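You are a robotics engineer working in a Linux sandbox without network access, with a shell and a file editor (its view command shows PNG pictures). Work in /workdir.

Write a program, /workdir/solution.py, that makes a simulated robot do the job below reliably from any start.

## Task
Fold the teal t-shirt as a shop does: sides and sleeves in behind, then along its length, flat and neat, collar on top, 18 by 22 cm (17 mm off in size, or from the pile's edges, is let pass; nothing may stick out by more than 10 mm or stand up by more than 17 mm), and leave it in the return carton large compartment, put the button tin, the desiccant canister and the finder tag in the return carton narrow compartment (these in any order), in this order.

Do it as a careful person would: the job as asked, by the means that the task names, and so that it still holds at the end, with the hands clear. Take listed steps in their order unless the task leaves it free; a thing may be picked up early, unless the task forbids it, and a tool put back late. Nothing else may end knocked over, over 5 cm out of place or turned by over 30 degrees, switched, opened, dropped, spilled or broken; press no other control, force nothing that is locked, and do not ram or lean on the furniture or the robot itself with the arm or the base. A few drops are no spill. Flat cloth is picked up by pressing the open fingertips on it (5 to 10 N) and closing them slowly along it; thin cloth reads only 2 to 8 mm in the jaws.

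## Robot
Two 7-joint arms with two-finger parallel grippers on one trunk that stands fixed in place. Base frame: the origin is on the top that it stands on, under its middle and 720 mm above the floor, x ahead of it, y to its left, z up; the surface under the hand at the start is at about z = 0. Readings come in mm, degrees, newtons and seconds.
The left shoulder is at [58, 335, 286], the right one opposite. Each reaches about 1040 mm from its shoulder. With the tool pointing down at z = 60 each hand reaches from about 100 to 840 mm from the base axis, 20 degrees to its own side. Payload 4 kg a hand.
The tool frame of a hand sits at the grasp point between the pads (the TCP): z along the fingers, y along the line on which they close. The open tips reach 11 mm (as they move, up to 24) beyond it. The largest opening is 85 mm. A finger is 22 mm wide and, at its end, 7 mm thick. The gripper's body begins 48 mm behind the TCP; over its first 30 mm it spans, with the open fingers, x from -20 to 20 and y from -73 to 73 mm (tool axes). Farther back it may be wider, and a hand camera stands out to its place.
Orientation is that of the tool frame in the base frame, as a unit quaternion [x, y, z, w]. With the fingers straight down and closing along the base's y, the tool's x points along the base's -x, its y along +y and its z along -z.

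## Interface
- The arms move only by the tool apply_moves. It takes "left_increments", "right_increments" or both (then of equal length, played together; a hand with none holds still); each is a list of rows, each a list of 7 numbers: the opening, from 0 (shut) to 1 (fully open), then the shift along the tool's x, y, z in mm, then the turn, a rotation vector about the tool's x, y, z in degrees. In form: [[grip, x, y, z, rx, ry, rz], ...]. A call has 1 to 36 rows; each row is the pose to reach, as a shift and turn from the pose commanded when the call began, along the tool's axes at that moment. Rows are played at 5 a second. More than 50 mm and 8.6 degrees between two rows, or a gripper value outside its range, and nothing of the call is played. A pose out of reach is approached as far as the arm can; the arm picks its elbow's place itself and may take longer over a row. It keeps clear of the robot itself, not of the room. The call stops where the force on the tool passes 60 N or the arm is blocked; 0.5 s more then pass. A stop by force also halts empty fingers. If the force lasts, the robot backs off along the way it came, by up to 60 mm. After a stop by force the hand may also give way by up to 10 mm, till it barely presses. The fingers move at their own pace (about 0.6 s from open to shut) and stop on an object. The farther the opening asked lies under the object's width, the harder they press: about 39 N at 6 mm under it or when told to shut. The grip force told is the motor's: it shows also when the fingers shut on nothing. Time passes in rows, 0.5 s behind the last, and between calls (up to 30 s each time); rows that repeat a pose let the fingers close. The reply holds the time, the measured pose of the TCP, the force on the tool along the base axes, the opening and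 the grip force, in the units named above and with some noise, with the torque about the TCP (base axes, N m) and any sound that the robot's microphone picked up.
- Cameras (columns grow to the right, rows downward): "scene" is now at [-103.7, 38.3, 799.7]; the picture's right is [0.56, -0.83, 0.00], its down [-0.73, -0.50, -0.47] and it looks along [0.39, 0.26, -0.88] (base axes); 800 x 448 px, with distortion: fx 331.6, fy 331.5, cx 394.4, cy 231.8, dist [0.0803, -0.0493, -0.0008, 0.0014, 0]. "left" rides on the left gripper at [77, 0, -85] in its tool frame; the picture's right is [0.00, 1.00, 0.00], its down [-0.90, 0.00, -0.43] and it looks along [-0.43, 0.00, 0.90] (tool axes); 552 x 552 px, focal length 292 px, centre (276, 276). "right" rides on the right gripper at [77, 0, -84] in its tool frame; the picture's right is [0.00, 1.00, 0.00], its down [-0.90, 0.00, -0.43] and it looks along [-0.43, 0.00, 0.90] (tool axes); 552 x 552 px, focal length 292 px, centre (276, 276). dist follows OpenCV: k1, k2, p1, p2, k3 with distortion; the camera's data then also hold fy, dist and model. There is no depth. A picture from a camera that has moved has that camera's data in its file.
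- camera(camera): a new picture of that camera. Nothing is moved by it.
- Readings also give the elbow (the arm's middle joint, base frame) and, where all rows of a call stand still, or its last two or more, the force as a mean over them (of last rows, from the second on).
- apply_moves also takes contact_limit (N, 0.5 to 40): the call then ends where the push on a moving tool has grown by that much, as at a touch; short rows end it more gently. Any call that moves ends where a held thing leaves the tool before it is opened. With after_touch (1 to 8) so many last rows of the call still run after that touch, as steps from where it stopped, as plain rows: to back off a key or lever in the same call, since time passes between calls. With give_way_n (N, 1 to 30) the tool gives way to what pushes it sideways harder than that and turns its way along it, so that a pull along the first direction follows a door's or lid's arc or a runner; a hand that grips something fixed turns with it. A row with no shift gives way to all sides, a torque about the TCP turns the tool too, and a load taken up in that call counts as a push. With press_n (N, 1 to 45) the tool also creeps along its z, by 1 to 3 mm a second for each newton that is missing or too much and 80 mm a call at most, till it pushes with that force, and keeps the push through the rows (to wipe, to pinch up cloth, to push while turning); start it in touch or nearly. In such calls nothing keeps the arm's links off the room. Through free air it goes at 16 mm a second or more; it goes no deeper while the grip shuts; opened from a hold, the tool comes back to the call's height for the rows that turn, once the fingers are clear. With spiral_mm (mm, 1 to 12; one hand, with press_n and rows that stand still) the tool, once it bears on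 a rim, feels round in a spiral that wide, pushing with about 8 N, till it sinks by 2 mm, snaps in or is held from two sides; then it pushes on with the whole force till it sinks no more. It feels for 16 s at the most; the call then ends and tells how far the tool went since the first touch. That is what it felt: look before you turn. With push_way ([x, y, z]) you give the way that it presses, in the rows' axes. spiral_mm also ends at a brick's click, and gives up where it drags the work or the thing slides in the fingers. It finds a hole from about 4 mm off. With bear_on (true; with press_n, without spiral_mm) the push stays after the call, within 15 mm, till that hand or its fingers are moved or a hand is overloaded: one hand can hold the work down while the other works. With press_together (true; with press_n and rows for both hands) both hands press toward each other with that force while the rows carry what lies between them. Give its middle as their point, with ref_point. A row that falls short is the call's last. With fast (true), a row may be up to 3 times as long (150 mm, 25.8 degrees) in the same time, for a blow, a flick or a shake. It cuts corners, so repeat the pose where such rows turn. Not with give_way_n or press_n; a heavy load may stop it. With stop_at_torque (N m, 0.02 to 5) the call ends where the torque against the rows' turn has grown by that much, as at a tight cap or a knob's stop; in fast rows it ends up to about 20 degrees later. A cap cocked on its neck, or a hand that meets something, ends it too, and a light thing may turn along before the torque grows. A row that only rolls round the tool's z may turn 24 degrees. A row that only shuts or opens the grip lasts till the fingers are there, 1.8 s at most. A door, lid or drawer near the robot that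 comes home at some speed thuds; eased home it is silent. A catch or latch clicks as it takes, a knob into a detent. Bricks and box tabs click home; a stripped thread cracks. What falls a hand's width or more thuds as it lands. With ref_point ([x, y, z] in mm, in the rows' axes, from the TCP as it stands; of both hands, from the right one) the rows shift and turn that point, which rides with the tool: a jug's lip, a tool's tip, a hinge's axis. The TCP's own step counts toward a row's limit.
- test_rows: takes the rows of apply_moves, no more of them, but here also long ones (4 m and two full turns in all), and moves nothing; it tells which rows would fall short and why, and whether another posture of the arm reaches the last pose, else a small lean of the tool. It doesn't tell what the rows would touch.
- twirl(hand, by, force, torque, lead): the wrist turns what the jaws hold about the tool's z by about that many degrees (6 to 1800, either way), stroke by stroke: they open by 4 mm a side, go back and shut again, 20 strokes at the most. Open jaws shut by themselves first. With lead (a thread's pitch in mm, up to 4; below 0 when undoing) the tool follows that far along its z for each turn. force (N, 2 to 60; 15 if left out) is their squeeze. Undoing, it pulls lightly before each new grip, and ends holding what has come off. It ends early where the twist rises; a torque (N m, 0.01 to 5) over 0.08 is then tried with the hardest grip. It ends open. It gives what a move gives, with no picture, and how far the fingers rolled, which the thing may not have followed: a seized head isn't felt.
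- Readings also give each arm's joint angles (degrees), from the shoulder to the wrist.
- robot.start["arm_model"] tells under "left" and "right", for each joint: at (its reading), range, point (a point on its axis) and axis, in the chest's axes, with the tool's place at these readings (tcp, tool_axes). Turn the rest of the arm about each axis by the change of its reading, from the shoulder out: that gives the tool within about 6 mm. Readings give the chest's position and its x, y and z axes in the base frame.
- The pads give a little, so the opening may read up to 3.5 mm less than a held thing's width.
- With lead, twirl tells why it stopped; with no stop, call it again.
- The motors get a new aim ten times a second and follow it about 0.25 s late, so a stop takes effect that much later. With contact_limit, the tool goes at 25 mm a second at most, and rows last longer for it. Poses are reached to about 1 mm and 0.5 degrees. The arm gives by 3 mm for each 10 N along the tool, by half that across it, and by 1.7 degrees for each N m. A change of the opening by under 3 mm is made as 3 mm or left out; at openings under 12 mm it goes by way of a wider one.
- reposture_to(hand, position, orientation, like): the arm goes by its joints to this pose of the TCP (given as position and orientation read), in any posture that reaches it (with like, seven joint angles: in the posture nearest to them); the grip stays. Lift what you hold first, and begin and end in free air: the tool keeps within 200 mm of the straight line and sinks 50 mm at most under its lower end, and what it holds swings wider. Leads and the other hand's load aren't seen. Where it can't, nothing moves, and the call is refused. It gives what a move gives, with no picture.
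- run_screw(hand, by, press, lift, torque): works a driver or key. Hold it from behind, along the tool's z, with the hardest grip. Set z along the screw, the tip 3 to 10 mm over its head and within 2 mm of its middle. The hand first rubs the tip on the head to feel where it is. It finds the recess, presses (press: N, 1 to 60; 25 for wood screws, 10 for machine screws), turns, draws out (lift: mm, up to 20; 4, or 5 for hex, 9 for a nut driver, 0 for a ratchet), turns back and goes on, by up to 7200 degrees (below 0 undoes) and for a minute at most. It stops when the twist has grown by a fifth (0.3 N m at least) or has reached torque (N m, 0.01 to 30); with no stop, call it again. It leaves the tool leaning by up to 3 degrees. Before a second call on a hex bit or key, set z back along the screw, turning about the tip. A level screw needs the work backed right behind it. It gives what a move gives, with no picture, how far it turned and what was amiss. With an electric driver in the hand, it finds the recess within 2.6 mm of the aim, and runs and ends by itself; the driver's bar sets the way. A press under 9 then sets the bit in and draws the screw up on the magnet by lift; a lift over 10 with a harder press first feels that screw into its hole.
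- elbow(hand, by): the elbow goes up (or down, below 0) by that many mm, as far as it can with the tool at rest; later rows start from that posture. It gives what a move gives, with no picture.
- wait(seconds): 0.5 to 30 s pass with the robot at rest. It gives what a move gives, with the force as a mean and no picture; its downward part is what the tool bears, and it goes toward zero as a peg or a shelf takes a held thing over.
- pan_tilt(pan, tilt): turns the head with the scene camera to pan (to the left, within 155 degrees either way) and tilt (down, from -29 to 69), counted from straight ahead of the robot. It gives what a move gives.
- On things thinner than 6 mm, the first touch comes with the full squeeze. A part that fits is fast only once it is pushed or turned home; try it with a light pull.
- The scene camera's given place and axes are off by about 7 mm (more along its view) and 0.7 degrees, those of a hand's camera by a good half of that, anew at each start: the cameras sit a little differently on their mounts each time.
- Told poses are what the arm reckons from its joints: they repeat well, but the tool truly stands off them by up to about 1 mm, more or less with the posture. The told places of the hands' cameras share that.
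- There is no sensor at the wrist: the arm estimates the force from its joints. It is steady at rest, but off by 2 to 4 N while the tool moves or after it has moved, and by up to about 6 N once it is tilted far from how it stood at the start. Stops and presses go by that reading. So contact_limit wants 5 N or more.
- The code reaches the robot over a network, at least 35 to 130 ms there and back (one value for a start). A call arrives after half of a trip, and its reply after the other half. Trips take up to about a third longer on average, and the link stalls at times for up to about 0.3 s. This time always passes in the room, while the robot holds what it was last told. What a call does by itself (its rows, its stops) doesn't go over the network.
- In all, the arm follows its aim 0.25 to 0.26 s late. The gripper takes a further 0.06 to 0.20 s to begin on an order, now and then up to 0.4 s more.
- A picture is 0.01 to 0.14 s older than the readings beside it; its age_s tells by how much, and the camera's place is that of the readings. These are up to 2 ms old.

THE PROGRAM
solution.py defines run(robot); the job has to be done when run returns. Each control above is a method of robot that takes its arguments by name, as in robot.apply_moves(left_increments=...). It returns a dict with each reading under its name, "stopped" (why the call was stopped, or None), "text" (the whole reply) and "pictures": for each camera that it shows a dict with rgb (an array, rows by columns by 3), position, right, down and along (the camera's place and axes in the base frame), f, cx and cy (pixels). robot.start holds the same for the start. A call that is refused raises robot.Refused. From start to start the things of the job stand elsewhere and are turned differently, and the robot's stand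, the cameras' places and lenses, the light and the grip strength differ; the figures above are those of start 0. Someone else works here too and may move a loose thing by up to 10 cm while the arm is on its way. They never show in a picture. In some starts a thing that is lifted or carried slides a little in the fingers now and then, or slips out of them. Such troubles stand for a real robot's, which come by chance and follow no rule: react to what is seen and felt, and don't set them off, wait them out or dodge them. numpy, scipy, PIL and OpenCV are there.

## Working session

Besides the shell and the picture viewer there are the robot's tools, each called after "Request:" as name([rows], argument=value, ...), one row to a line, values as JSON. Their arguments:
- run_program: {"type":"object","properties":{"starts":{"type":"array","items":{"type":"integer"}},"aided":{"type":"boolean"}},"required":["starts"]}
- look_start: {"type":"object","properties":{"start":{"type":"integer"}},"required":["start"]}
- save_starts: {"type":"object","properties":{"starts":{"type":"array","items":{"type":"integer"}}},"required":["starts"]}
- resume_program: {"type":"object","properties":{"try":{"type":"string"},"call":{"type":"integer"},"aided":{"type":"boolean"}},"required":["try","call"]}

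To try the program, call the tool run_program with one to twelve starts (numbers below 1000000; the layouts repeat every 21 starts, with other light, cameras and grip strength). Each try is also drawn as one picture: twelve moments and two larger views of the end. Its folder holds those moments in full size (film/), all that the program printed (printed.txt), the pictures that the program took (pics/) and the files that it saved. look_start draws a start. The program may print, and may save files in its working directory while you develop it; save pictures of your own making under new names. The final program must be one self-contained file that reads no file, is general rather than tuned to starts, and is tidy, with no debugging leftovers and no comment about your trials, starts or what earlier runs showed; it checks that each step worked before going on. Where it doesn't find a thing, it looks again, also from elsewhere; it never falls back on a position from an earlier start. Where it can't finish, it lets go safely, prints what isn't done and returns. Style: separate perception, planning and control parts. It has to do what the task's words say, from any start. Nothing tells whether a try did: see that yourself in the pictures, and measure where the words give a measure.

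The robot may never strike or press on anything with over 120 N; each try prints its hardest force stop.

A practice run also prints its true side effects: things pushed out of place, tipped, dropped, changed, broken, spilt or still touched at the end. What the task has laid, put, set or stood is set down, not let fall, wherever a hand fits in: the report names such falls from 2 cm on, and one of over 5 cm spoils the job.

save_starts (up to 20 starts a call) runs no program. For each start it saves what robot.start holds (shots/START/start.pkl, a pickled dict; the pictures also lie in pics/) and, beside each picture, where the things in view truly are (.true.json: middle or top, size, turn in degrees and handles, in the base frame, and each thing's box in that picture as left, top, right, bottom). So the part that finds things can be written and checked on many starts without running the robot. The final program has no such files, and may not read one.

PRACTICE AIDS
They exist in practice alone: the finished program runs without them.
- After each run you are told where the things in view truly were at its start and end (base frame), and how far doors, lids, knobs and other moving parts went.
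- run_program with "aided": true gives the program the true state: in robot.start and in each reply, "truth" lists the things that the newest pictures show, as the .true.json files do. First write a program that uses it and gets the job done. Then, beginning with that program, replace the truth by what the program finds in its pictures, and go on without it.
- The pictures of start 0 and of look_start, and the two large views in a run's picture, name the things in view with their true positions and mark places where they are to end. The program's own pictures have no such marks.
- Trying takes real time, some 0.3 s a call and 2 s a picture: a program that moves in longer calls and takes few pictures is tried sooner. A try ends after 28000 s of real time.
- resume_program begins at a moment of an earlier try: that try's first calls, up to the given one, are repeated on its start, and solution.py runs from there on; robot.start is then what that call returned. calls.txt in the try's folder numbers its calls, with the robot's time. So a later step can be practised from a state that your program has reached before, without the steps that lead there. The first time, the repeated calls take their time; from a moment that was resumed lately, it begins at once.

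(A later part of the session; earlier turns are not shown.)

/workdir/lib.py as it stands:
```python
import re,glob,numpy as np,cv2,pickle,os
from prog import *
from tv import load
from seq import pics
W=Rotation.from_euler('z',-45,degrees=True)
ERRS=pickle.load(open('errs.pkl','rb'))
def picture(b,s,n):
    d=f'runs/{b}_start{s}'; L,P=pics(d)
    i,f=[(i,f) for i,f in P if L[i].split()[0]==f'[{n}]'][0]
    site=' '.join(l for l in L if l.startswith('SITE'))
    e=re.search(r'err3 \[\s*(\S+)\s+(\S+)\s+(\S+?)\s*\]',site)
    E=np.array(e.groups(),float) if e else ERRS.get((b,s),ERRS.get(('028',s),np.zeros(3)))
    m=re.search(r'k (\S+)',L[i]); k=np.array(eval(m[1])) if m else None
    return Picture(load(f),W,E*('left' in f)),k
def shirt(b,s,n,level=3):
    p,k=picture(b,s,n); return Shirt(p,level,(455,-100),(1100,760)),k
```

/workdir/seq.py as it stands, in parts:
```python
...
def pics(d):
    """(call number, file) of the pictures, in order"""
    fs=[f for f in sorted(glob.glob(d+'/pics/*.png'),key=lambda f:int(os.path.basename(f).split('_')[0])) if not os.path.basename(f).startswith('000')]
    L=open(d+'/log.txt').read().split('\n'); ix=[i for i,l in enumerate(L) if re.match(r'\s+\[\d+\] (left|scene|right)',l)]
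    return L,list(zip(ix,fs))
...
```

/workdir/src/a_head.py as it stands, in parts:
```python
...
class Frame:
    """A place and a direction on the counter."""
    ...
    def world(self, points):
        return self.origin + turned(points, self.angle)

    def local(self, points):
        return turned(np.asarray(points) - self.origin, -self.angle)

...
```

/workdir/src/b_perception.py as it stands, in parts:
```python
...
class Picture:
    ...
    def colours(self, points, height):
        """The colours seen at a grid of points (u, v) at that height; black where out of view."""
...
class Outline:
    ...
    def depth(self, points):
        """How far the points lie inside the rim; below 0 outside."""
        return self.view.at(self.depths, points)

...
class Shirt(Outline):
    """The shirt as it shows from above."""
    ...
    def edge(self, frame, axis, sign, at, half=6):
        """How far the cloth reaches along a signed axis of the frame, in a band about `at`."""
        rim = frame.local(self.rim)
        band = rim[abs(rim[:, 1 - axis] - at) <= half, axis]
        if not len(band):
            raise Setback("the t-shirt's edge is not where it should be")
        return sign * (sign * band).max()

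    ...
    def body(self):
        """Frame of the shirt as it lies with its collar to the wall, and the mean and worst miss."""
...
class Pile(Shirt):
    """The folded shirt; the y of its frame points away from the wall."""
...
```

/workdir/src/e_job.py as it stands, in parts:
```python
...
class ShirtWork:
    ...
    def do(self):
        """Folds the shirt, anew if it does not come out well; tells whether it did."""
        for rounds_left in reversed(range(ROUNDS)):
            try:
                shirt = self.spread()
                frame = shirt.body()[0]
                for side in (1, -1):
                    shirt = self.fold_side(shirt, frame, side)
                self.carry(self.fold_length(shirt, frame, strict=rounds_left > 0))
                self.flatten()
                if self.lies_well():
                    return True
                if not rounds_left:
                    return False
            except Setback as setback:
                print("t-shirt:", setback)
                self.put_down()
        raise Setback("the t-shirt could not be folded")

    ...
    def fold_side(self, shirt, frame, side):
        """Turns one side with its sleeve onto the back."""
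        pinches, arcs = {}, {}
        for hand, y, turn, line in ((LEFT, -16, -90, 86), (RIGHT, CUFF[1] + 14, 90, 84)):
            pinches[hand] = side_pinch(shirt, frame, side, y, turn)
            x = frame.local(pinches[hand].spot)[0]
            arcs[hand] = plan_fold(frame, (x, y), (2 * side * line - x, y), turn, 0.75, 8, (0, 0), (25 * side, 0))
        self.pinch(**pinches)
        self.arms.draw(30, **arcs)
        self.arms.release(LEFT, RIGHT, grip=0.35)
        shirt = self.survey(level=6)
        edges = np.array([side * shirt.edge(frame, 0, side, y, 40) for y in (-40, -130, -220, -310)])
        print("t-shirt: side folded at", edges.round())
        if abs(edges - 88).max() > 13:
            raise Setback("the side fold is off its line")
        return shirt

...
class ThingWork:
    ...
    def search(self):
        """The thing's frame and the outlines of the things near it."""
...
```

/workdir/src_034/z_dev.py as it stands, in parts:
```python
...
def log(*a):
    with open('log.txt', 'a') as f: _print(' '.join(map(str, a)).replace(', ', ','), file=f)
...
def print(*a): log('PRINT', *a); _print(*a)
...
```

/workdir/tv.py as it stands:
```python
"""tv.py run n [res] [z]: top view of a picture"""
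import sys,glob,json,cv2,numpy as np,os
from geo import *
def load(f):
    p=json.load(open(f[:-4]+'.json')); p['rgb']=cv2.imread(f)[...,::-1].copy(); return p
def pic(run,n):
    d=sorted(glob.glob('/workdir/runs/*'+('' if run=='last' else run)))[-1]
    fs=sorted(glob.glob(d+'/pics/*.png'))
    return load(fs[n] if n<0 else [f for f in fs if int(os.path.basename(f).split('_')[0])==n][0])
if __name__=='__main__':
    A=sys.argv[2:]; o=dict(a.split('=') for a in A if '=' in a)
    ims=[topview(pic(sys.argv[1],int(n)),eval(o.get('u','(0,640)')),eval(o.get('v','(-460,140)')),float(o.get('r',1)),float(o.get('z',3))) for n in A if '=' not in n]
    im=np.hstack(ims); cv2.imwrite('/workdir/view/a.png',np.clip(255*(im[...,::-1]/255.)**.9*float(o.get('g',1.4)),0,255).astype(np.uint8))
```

View /workdir/view/a.png

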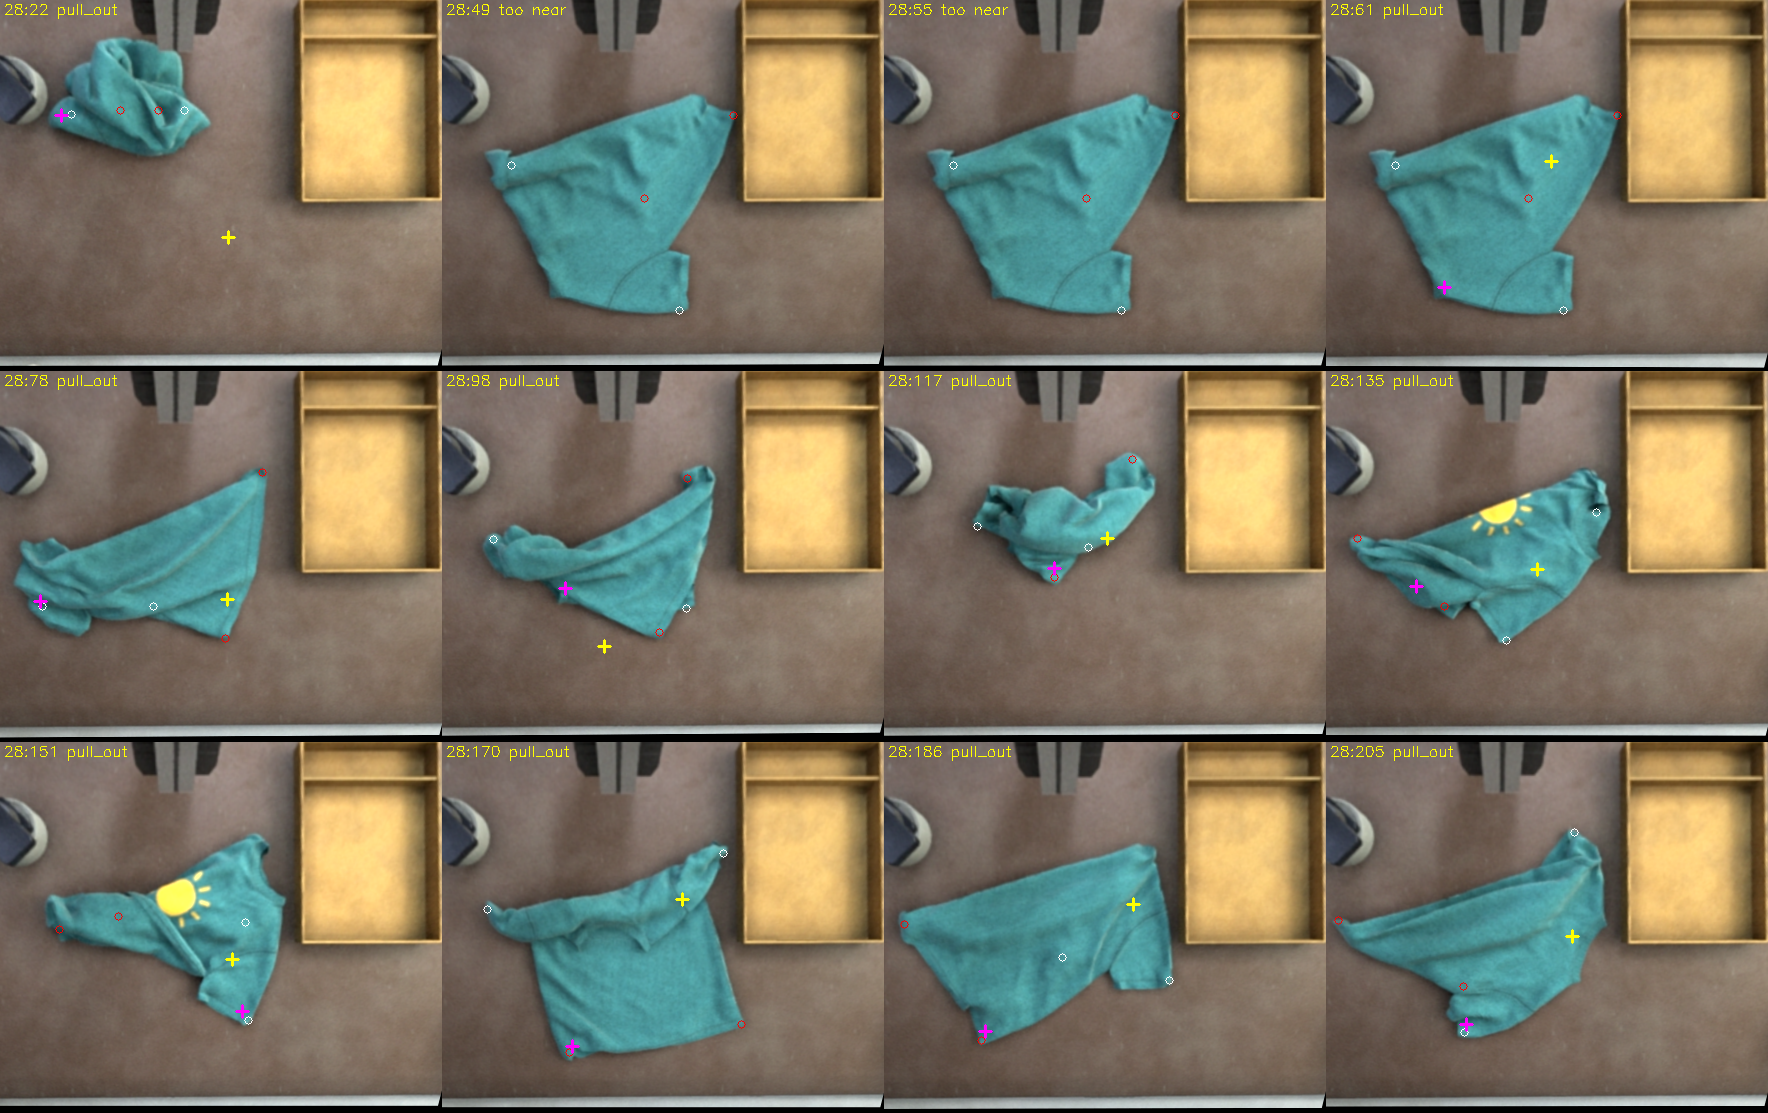

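```bash
cd /workdir && for s in 29 33; do sed -n '/fold_side/,$p' runs/035_start$s/log.txt | head -19 | cut -c1-200 | sed 's/ [0-9]* t=[0-9.]*//; s/but .*//' ; done; cat > fs.py <<'E'
"""fs.py batch starts: flat shirt, first fold, strip"""
import sys,re,cv2,numpy as np,prog as S
from lib import *
b=sys.argv[1]; T=[]; r=1.35
for s in map(int,sys.argv[2].split(',')):
    L,P=pics(f'runs/{b}_start{s}')
    for i,f in P:
        if not ('side folded' in L[i+1] or (L[i+1].startswith('BODY') and 'fold_side' in L[i+2])): continue
        n=int(L[i].split()[0][1:-1]); p,k=picture(b,s,n); w=280 if L[i+1].startswith('BODY') else 0
        if w: fr=S.Shirt(p,3,(455,-100),(1100,760)).body()[0]; c=0; continue
        c+=1; w=270 if c==1 else 125
        g=fr.world(np.dstack(np.meshgrid(np.arange(-w,125,r),np.arange(25,-460,-r))))
        im=p.colours(g,6)[...,::-1]; im=np.clip(im*140/np.median(im[100:250,-120:-60,1]),0,255).astype(np.uint8).copy()
        for x in (-88,88): cv2.line(im,(int((x+w)/r),0),(int((x+w)/r),400),(0,255,255),1)
        for j,q in enumerate(fr.local(k[:,:2])): cv2.circle(im,(int((q[0]+w)/r),int((25-q[1])/r)),3,(0,0,255) if j<2 else (255,255,255),1)
        cv2.putText(im,f"{s}:{n}",(3,14),0,.5,(0,255,255)); T.append(im)
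R=[np.hstack(T[i:i+2]) for i in range(0,len(T),2)]
while len(R)%4: R.append(0*R[0])
cv2.imwrite('view/a.png',np.vstack([np.hstack(R[i:i+4]) for i in range(0,len(R),4)]))
E
rm -f view/a.png; python fs.py 035 29,24,25,30,31,33,34,35
```

```text
[101] pinch<fold_side 13 L[455,41,122] t-90 l[0,12] w37.1 F[2,1,-1] | R[542,-264,121] t90 l[9,0] w37.1 F[-1,-1,2] 
[102] pinch<fold_side 5 L[455,41,3] t-90 l[0,12] w37.4 F[2,2,4] | R[543,-264,5] t90 l[6,0] w37.1 F[0,0,6] 
[103] pinch<fold_side 4 L[437,41,4] t-90 l[0,12] w2.7 F[1,1,3] | R[523,-263,3] t90 l[6,0] w2.3 F[2,0,4] 
[104] draw<fold_side 17 L[341,41,10] t-85 l[33,18] w2.3 F[2,-1,1] | R[248,-263,10] t89 l[9,-9] w2.3 F[1,0,3] 
[105] release<fold_side 5 L[341,42,105] t-85 l[33,18] w29.6 F[4,0,0] | R[249,-263,105] t89 l[9,-9] w29.2 F[-2,0,0] 
[106] look<survey 12 L[305,-97,459] t-90 l[0,-10] w0.0 F[2,0,-2] | R[70,-309,230] t-0 l[-17,0] w29.2 F[0,1,0] 
[107] swing<unwind reposture_to L[305,-97,458] t-90 l[0,-10] w0.0 F[2,0,-2] | R[70,-311,229] t0 l[-17,0] w29.2 F[0,1,0] 
[108] swing<unwind reposture_to L[305,-97,458] t-90 l[0,-10] w0.0 F[2,0,-2] | R[70,-311,230] t0 l[-17,0] w29.2 F[0,1,1] 
     [109] left k [[148,54,3],[333,56,16],[243,-273,17],[71,-281,11]] neck [298,-363,2] top 26.0 open 0.75
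PRINT t-shirt: side folded at [87. 85. 86. 86.]
[110] pinch<fold_side 13 L[151,44,123] t-90 l[0,18] w37.4 F[2,-1,-2] | R[64,-262,124] t90 l[0,-21] w38.2 F[-2,0,1] 
[111] pinch<fold_side 5 L[150,43,5] t-90 l[0,18] w37.4 F[2,0,6] | R[63,-263,5] t90 l[0,-21] w38.2 F[0,-1,6] 
[112] pinch<fold_side 4 L[169,43,5] t-90 l[0,18] w4.3 F[2,1,4] | R[82,-263,5] t90 l[0,-21] w3.1 F[-3,0,6] 
[113] draw<fold_side 18 L[265,42,10] t-93 l[-36,9] w3.9 F[0,0,-1] | R[353,-264,10] t90 l[-25,0] w3.1 F[-2,-1,2] 
[114] release<fold_side 5 L[265,42,105] t-93 l[-36,9] w30.0 F[0,0,-1] | R[354,-263,105] t89 l[-25,0] w29.6 F[0,1,1] 
[115] look<survey 12 L[305,-97,459] t-90 l[0,-10] w0.0 F[1,1,-1] | R[70,-310,230] t0 l[-17,0] w29.6 F[1,1,1] 
[116] swing<unwind reposture_to L[305,-97,458] t-90 l[0,-10] w0.0 F[1,0,0] | R[70,-310,230] t0 l[-17,0] w29.6 F[1,1,1] 
[117] swing<unwind reposture_to L[305,-97,458] t-90 l[0,-10] w0.0 F[1,0,0] | R[70,-310,230] t0 l[-17,0] w29.6 F[1,0,0] 
[118] swing<unwind reposture_to L[305,-97,458] t-90 l[0,-10] w0.0 F[1,1,-1] | R[70,-310,230] t0 l[-17,0] w29.6 F[1,1,1] 
[69] pinch<fold_side 13 L[459,42,122] t-89 l[0,12] w37.2 F[1,2,1] | R[556,-262,121] t91 l[12,3] w38.9 F[0,0,0] 
[70] pinch<fold_side 5 L[459,42,4] t-89 l[0,12] w37.2 F[1,2,6] | R[557,-262,5] t91 l[6,3] w38.9 F[0,0,7] 
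[71] pinch<fold_side 4 L[442,41,4] t-89 l[0,12] w2.4 F[1,2,6] | R[538,-262,3] t91 l[6,3] w1.9 F[0,1,4] 
[72] draw<fold_side 17 L[341,41,10] t-85 l[30,18] w2.4 F[0,3,0] | R[246,-265,10] t90 l[9,-9] w1.9 F[-1,1,2] 
[73] release<fold_side 5 L[340,41,104] t-85 l[30,18] w29.5 F[0,1,0] | R[246,-265,106] t90 l[9,-9] w30.4 F[0,2,2] 
[74] look<survey 12 L[304,-99,458] t-90 l[0,-10] w0.0 F[0,1,-2] | R[68,-311,231] t-1 l[-17,0] w30.4 F[0,1,0] 
     [75] left k [[151,48,2],[330,55,12],[241,-279,16],[77,-284,1]] neck [311,-368,2] top 20.0 open 0.73
PRINT t-shirt: side folded at [88. 88. 87. 87.]
[76] pinch<fold_side 13 L[151,40,123] t-89 l[0,18] w37.2 F[1,0,-2] | R[66,-267,124] t91 l[0,-21] w36.4 F[2,1,0] 
[77] pinch<fold_side 5 L[151,39,5] t-89 l[0,18] w37.6 F[2,2,7] | R[66,-268,6] t91 l[0,-21] w36.4 F[1,1,8] 
[78] pinch<fold_side 4 L[169,40,5] t-89 l[0,18] w2.4 F[1,2,3] | R[85,-267,5] t91 l[0,-21] w1.9 F[-2,0,4] 
[79] draw<fold_side 18 L[268,40,10] t-92 l[-36,9] w2.4 F[1,0,-2] | R[363,-264,11] t91 l[-25,0] w1.9 F[0,1,2] 
[80] release<fold_side 5 L[267,40,105] t-92 l[-36,9] w29.5 F[2,-2,-4] | R[363,-264,106] t90 l[-25,0] w30.0 F[0,0,0] 
[81] look<survey 12 L[305,-100,459] t-90 l[0,-10] w0.0 F[2,0,-2] | R[67,-311,230] t-0 l[-17,0] w30.0 F[0,2,1] 
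[82] swing<unwind reposture_to L[305,-100,458] t-90 l[0,-10] w0.0 F[2,1,-2] | R[67,-311,230] t-1 l[-17,0] w30.0 F[0,2,1] 
     [83] left k [[270,49,11],[336,54,12],[260,-277,17],[352,-266,19]] neck [320,-368,2] top 31.0 open 0.52
PRINT t-shirt: side folded at [87. 87. 85. 83.]
[84] pinch<fold_length 13 L[366,55,125] t1 l[-27,0] w47.5 F[1,0,-2] | R[254,50,123] t1 l[14,-2] w46.0 F[-1,-1,1] 
[85] pinch<fold_length 5 L[365,55,7] t0 l[-27,0] w48.0 F[2,-1,5] | R[254,49,5] t1 l[14,-2] w46.4 F[-1,0,4] 
```

View /workdir/view/a.png

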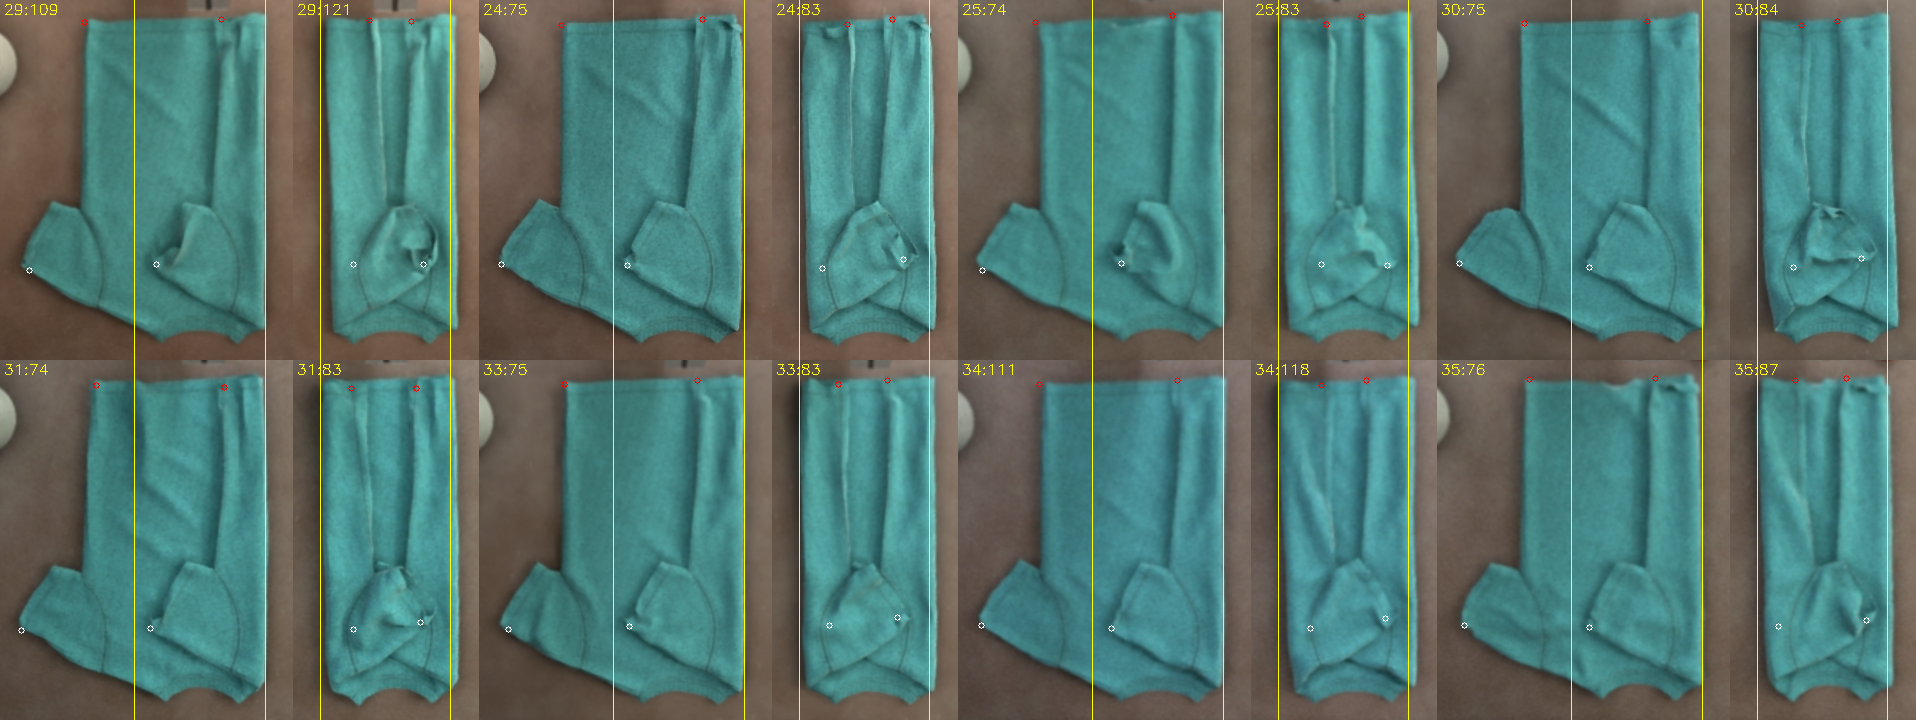

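```bash
cd /workdir && cat > t20.py <<'E'
import glob,re,sys,numpy as np,prog as S
from lib import *
b=sys.argv[1]
for d in sorted(glob.glob(f'runs/{b}_*'),key=lambda d:int(d.split('start')[-1])):
    s=int(d.split('start')[-1]); L=open(d+'/log.txt').read().split('\n')
    I=[i for i,l in enumerate(L) if 'fold_length' in l and l.startswith('[')]
    if not I: continue
    K=lambda l:(np.array(eval(re.search(r'k (\S+)',l)[1])),np.array(eval(re.search(r'neck (\S+)',l)[1])))
    H=lambda l:np.array([eval(x) for x in re.findall(r'[LR](\[[-\d,]+\])',l)]); Wd=lambda l:re.findall(r' w(\S+)',l)
    k0,n0=K([l for l in L[:I[0]] if ' k [' in l][-1]); pin=[L[i] for i in I if 'pinch<' in L[i]][-1]; dr=[L[i] for i in I if 'draw<' in L[i]]
    k1,n1=K([l for l in L[I[0]:] if ' k [' in l][0]); P=[i for i,l in enumerate(L) if l.startswith('PILE')]
    k2,n2=K(L[P[0]-1]); m=re.findall(r'-?\d+\.?\d*',L[P[0]]); fold=float(m[1])+float(m[4])/2
    k3,n3=K(L[P[-1]-1]); cp=[l for l in L if 'pinch<carry' in l][-1]
    print(s,'strip',k0[:2,1]-n0[1],'depth',(k0[:2,1].mean()-H(pin)[:,1]).round(),Wd(pin),'hang',k1[:2,2]-168,'neck move',n2[1]-n1[1],'hand-neck',H(dr[-1])[:,1]-n2[1],'hem-neck',k2[:2,1]-n2[1],'fold-neck',fold-n2[1],'L',m[4],'carry',H(cp)[:,1]-n2[1],Wd(cp),'END',k3[:2,1]-n3[1])
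E
python t20.py 035
```

```text
24 strip [415 423] depth [17. 26.] ['2.9', '3.6'] hang [20  8] neck move 0 hand-neck [46 46] hem-neck [16 12] fold-neck 211.5 L 229. carry [39 40] ['7.6', '8.3'] END [3 9]
25 strip [414 423] depth [18. 24.] ['3.6', '3.6'] hang [20 14] neck move 1 hand-neck [43 46] hem-neck [15 19] fold-neck 213.5 L 229. carry [39 41] ['8.0', '8.0'] END [ 0 -2]
30 strip [416 421] depth [14. 22.] ['2.4', '7.9'] hang [19 -1] neck move 1 hand-neck [48 49] hem-neck [23 37] fold-neck 224.5 L 233. carry [46 42] ['6.4', '8.4'] END [-1 -9]
31 strip [405 408] depth [ 8. 16.] ['3.3', '6.3'] hang [ 0 -6] neck move -2 hand-neck [36 31] hem-neck [ 7 14] fold-neck 204.5 L 223. carry [41 40] ['8.5', '7.8'] END [22 15]
32 strip [413 416] depth [14. 22.] ['3.2', '4.4'] hang [24 14] neck move 0 hand-neck [40 38] hem-neck [4 8] fold-neck 209.0 L 228. carry [38 39] ['7.2', '6.0'] END [15  1]
33 strip [417 422] depth [20. 24.] ['2.9', '4.0'] hang [22  9] neck move 0 hand-neck [50 48] hem-neck [15 13] fold-neck 218.5 L 227. carry [45 43] ['7.9', '7.6'] END [11 11]
34 strip [416 423] depth [18. 24.] ['2.7', '7.2'] hang [20  5] neck move 0 hand-neck [51 50] hem-neck [20 17] fold-neck 224.5 L 233. carry [48 41] ['7.2', '8.4'] END [-1  2]
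35 strip [412 415] depth [22. 28.] ['3.7', '7.5'] hang [ 8 18] neck move -2 hand-neck [39 37] hem-neck [22  3] fold-neck 204.0 L 224. carry [39 39] ['7.1', '7.1'] END [41 21]
```

```bash
cd /workdir && cat > t21.py <<'E'
import glob,re,sys,numpy as np,prog as S,cv2
from lib import *
b=sys.argv[1]; T=[]
for d in sorted(glob.glob(f'runs/{b}_*'),key=lambda d:int(d.split('start')[-1])):
    s=int(d.split('start')[-1]); L,P=pics(d)
    for i,f in P:
        if 'draw<fold_length' in L[i-1] and 'left' in f:
            n=int(L[i].split()[0][1:-1]); p,k=picture(b,s,n); neck=np.array(eval(re.search(r'neck (\S+)',L[i])[1]))
            fr=S.Frame(neck[:2],0); c=S.Shirt(p,3,neck[:2]+(0,20),(320,240))
            j=[(a,g) for a,g in P if 'side folded' in L[a+1]][-1][0]; sh,_=shirt(b,s,int(L[j].split()[0][1:-1]),3); n0=np.array(eval(re.search(r'neck (\S+)',L[j])[1])); f0=S.Frame(n0[:2],0)
            print(s,ERRS[b,s].round(1),'cam',p.position.round(),'points',[round(c.edge(fr,1,-1,x,15)) for x in (54,-54)],'mid',round(c.edge(fr,1,-1,0,4),1),'| survey points',[round(sh.edge(f0,1,-1,x,15)) for x in (54,-54)],'mid',round(sh.edge(f0,1,-1,0,4),1))
            v=c.view; im=np.dstack([v.blue,v.green,v.red]); im=np.clip(im*140/np.median(v.green[c.mask]),0,255).astype(np.uint8).copy(); cv2.polylines(im,[(c.rim-v.corner).astype(np.int32)],True,(0,0,255),1); cv2.circle(im,tuple((neck[:2]-v.corner).astype(int).tolist()),3,(255,255,255)); im=im[::-1].copy(); cv2.putText(im,f"{s}",(3,14),0,.5,(0,255,255)); T.append(im)
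while len(T)%4: T.append(0*T[0])
cv2.imwrite('view/a.png',np.vstack([np.hstack(T[i:i+4]) for i in range(0,len(T),4)]))
E
rm -f view/a.png; python t21.py 035
```

```text
24 [-5.9  4.2 -1.2] cam [460. -88. 262.] points [-15, -17] mid 0.0 | survey points [-13, -17] mid 0.0
25 [ 1.   2.  -8.5] cam [460. -93. 257.] points [-15, -12] mid 2.0 | survey points [-14, -15] mid 1.0
30 [-0.2  2.   1. ] cam [464. -97. 263.] points [-12, -13] mid 3.0 | survey points [-11, -13] mid 2.0
31 [ 2.   1.4 -5.5] cam [460. -78. 259.] points [-28, -29] mid 0.0 | survey points [-15, -22] mid 2.0
32 [ -3.4 -10.3   0.3] cam [452. -86. 267.] points [-23, -26] mid 0.0 | survey points [-19, -20] mid 1.0
33 [-4.6  1.5  4.3] cam [464. -89. 266.] points [-14, -14] mid 2.0 | survey points [-13, -14] mid 2.0
34 [-3.   5.9  2.3] cam [468. -86. 263.] points [-10, -11] mid 4.0 | survey points [-9, -11] mid 4.0
35 [-2.   1.6 -4.2] cam [460. -91. 260.] points [-22, -25] mid 2.0 | survey points [-18, -21] mid 1.0
```

View /workdir/view/a.png

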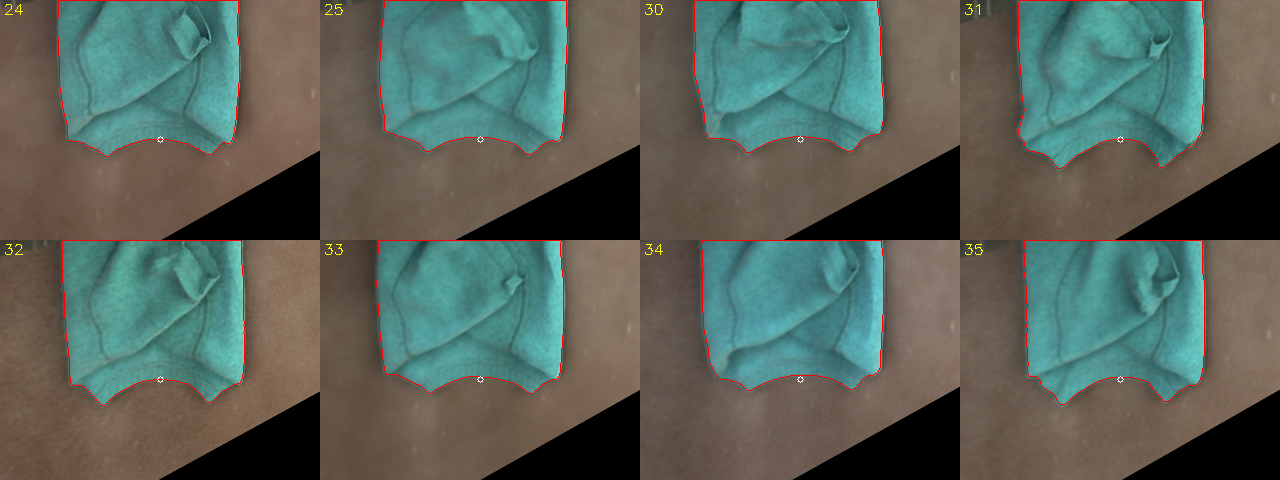

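```bash
cd /workdir && cat > t22.py <<'E'
import glob,re,sys,time,numpy as np,prog as S,cv2
from lib import *
B=S.blurred
def heights(pictures,pile):
    grid=pile.frame.world(np.dstack(np.meshgrid(np.arange(-110,110),np.arange(-130,130))))
    def pattern(p,h):
        g=np.log(p.colours(grid,h).sum(-1)+30); fine=B(g,1)-B(g,4)
        return fine/np.sqrt(B(fine**2,5)+1e-6)
    lv=np.arange(0,66,1.5); m=np.array([B(pattern(pictures[0],h)*pattern(pictures[1],h),6) for h in lv])
    return lv[m.argmax(0)],m.max(0),grid
b=sys.argv[1]; T=[]
for d in sorted(glob.glob(f'runs/{b}_*'),key=lambda d:int(d.split('start')[-1])):
    s=int(d.split('start')[-1]); L,P=pics(d); I=[i for i,l in enumerate(L) if l.startswith('PRINT shirt')]
    if not I: continue
    N=lambda i:int(L[i].split()[0][1:-1]); a=[i for i,f in P if i>I[0]][:2]; l=[i for i,f in P if i<I[0]][-1]
    ps=[picture(b,s,N(i))[0] for i in a]; p0=picture(b,s,N(l))[0]; pile=S.Pile(p0,16,(685,-45)); t=time.time(); h,q,g=heights(ps,pile); ins=pile.depth(g)>6; ok=ins&(q>.45)
    print(s,re.search(r'top \S+',L[l])[0],'size',pile.size.round(),'q %.2f ok %.2f'%(np.median(q[ins]),ok.sum()/ins.sum()),np.percentile(h[ok],(5,25,50,75,95,99,100)),'%.1fs'%(time.time()-t))
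    im=cv2.applyColorMap(np.clip(h*255/45,0,255).astype(np.uint8),cv2.COLORMAP_TURBO); im[q<.45]//=3
    c=ps[0].colours(g,20)[...,::-1]; c=np.clip(c*150/np.median(c[...,1]),0,255).astype(np.uint8); im=np.hstack([c,im])[::-1].copy(); cv2.putText(im,str(s),(3,14),0,.5,(0,255,255)); T.append(im)
while len(T)%4: T.append(0*T[0])
cv2.imwrite('view/a.png',np.vstack([np.hstack(T[i:i+4]) for i in range(0,len(T),4)]))
E
rm -f view/a.png; python t22.py 035
```

```text
24 top 34.0 size [182. 218.] q 0.79 ok 0.97 [16.5 21.  24.  27.  55.5 64.5 64.5] 0.4s
25 top 36.0 size [187. 221.] q 0.73 ok 0.95 [15.  19.5 22.5 25.5 55.5 64.5 64.5] 0.5s
30 top 33.0 size [178. 219.] q 0.74 ok 0.95 [15.  19.5 21.  24.  46.5 63.  64.5] 0.5s
31 top 32.0 size [188. 217.] q 0.71 ok 0.93 [16.5 19.5 22.5 25.5 60.  64.5 64.5] 0.4s
32 top 36.0 size [182. 218.] q 0.73 ok 0.94 [18.  22.5 25.5 30.  58.5 64.5 64.5] 0.5s
33 top 30.0 size [184. 212.] q 0.76 ok 0.95 [15.  18.  21.  22.5 55.5 64.5 64.5] 0.4s
34 top 33.0 size [181. 216.] q 0.73 ok 0.94 [12.  18.  19.5 22.5 34.5 63.  64.5] 0.4s
35 top 38.0 size [189. 221.] q 0.71 ok 0.91 [16.5 22.5 25.5 30.  58.5 64.5 64.5] 0.4s
```

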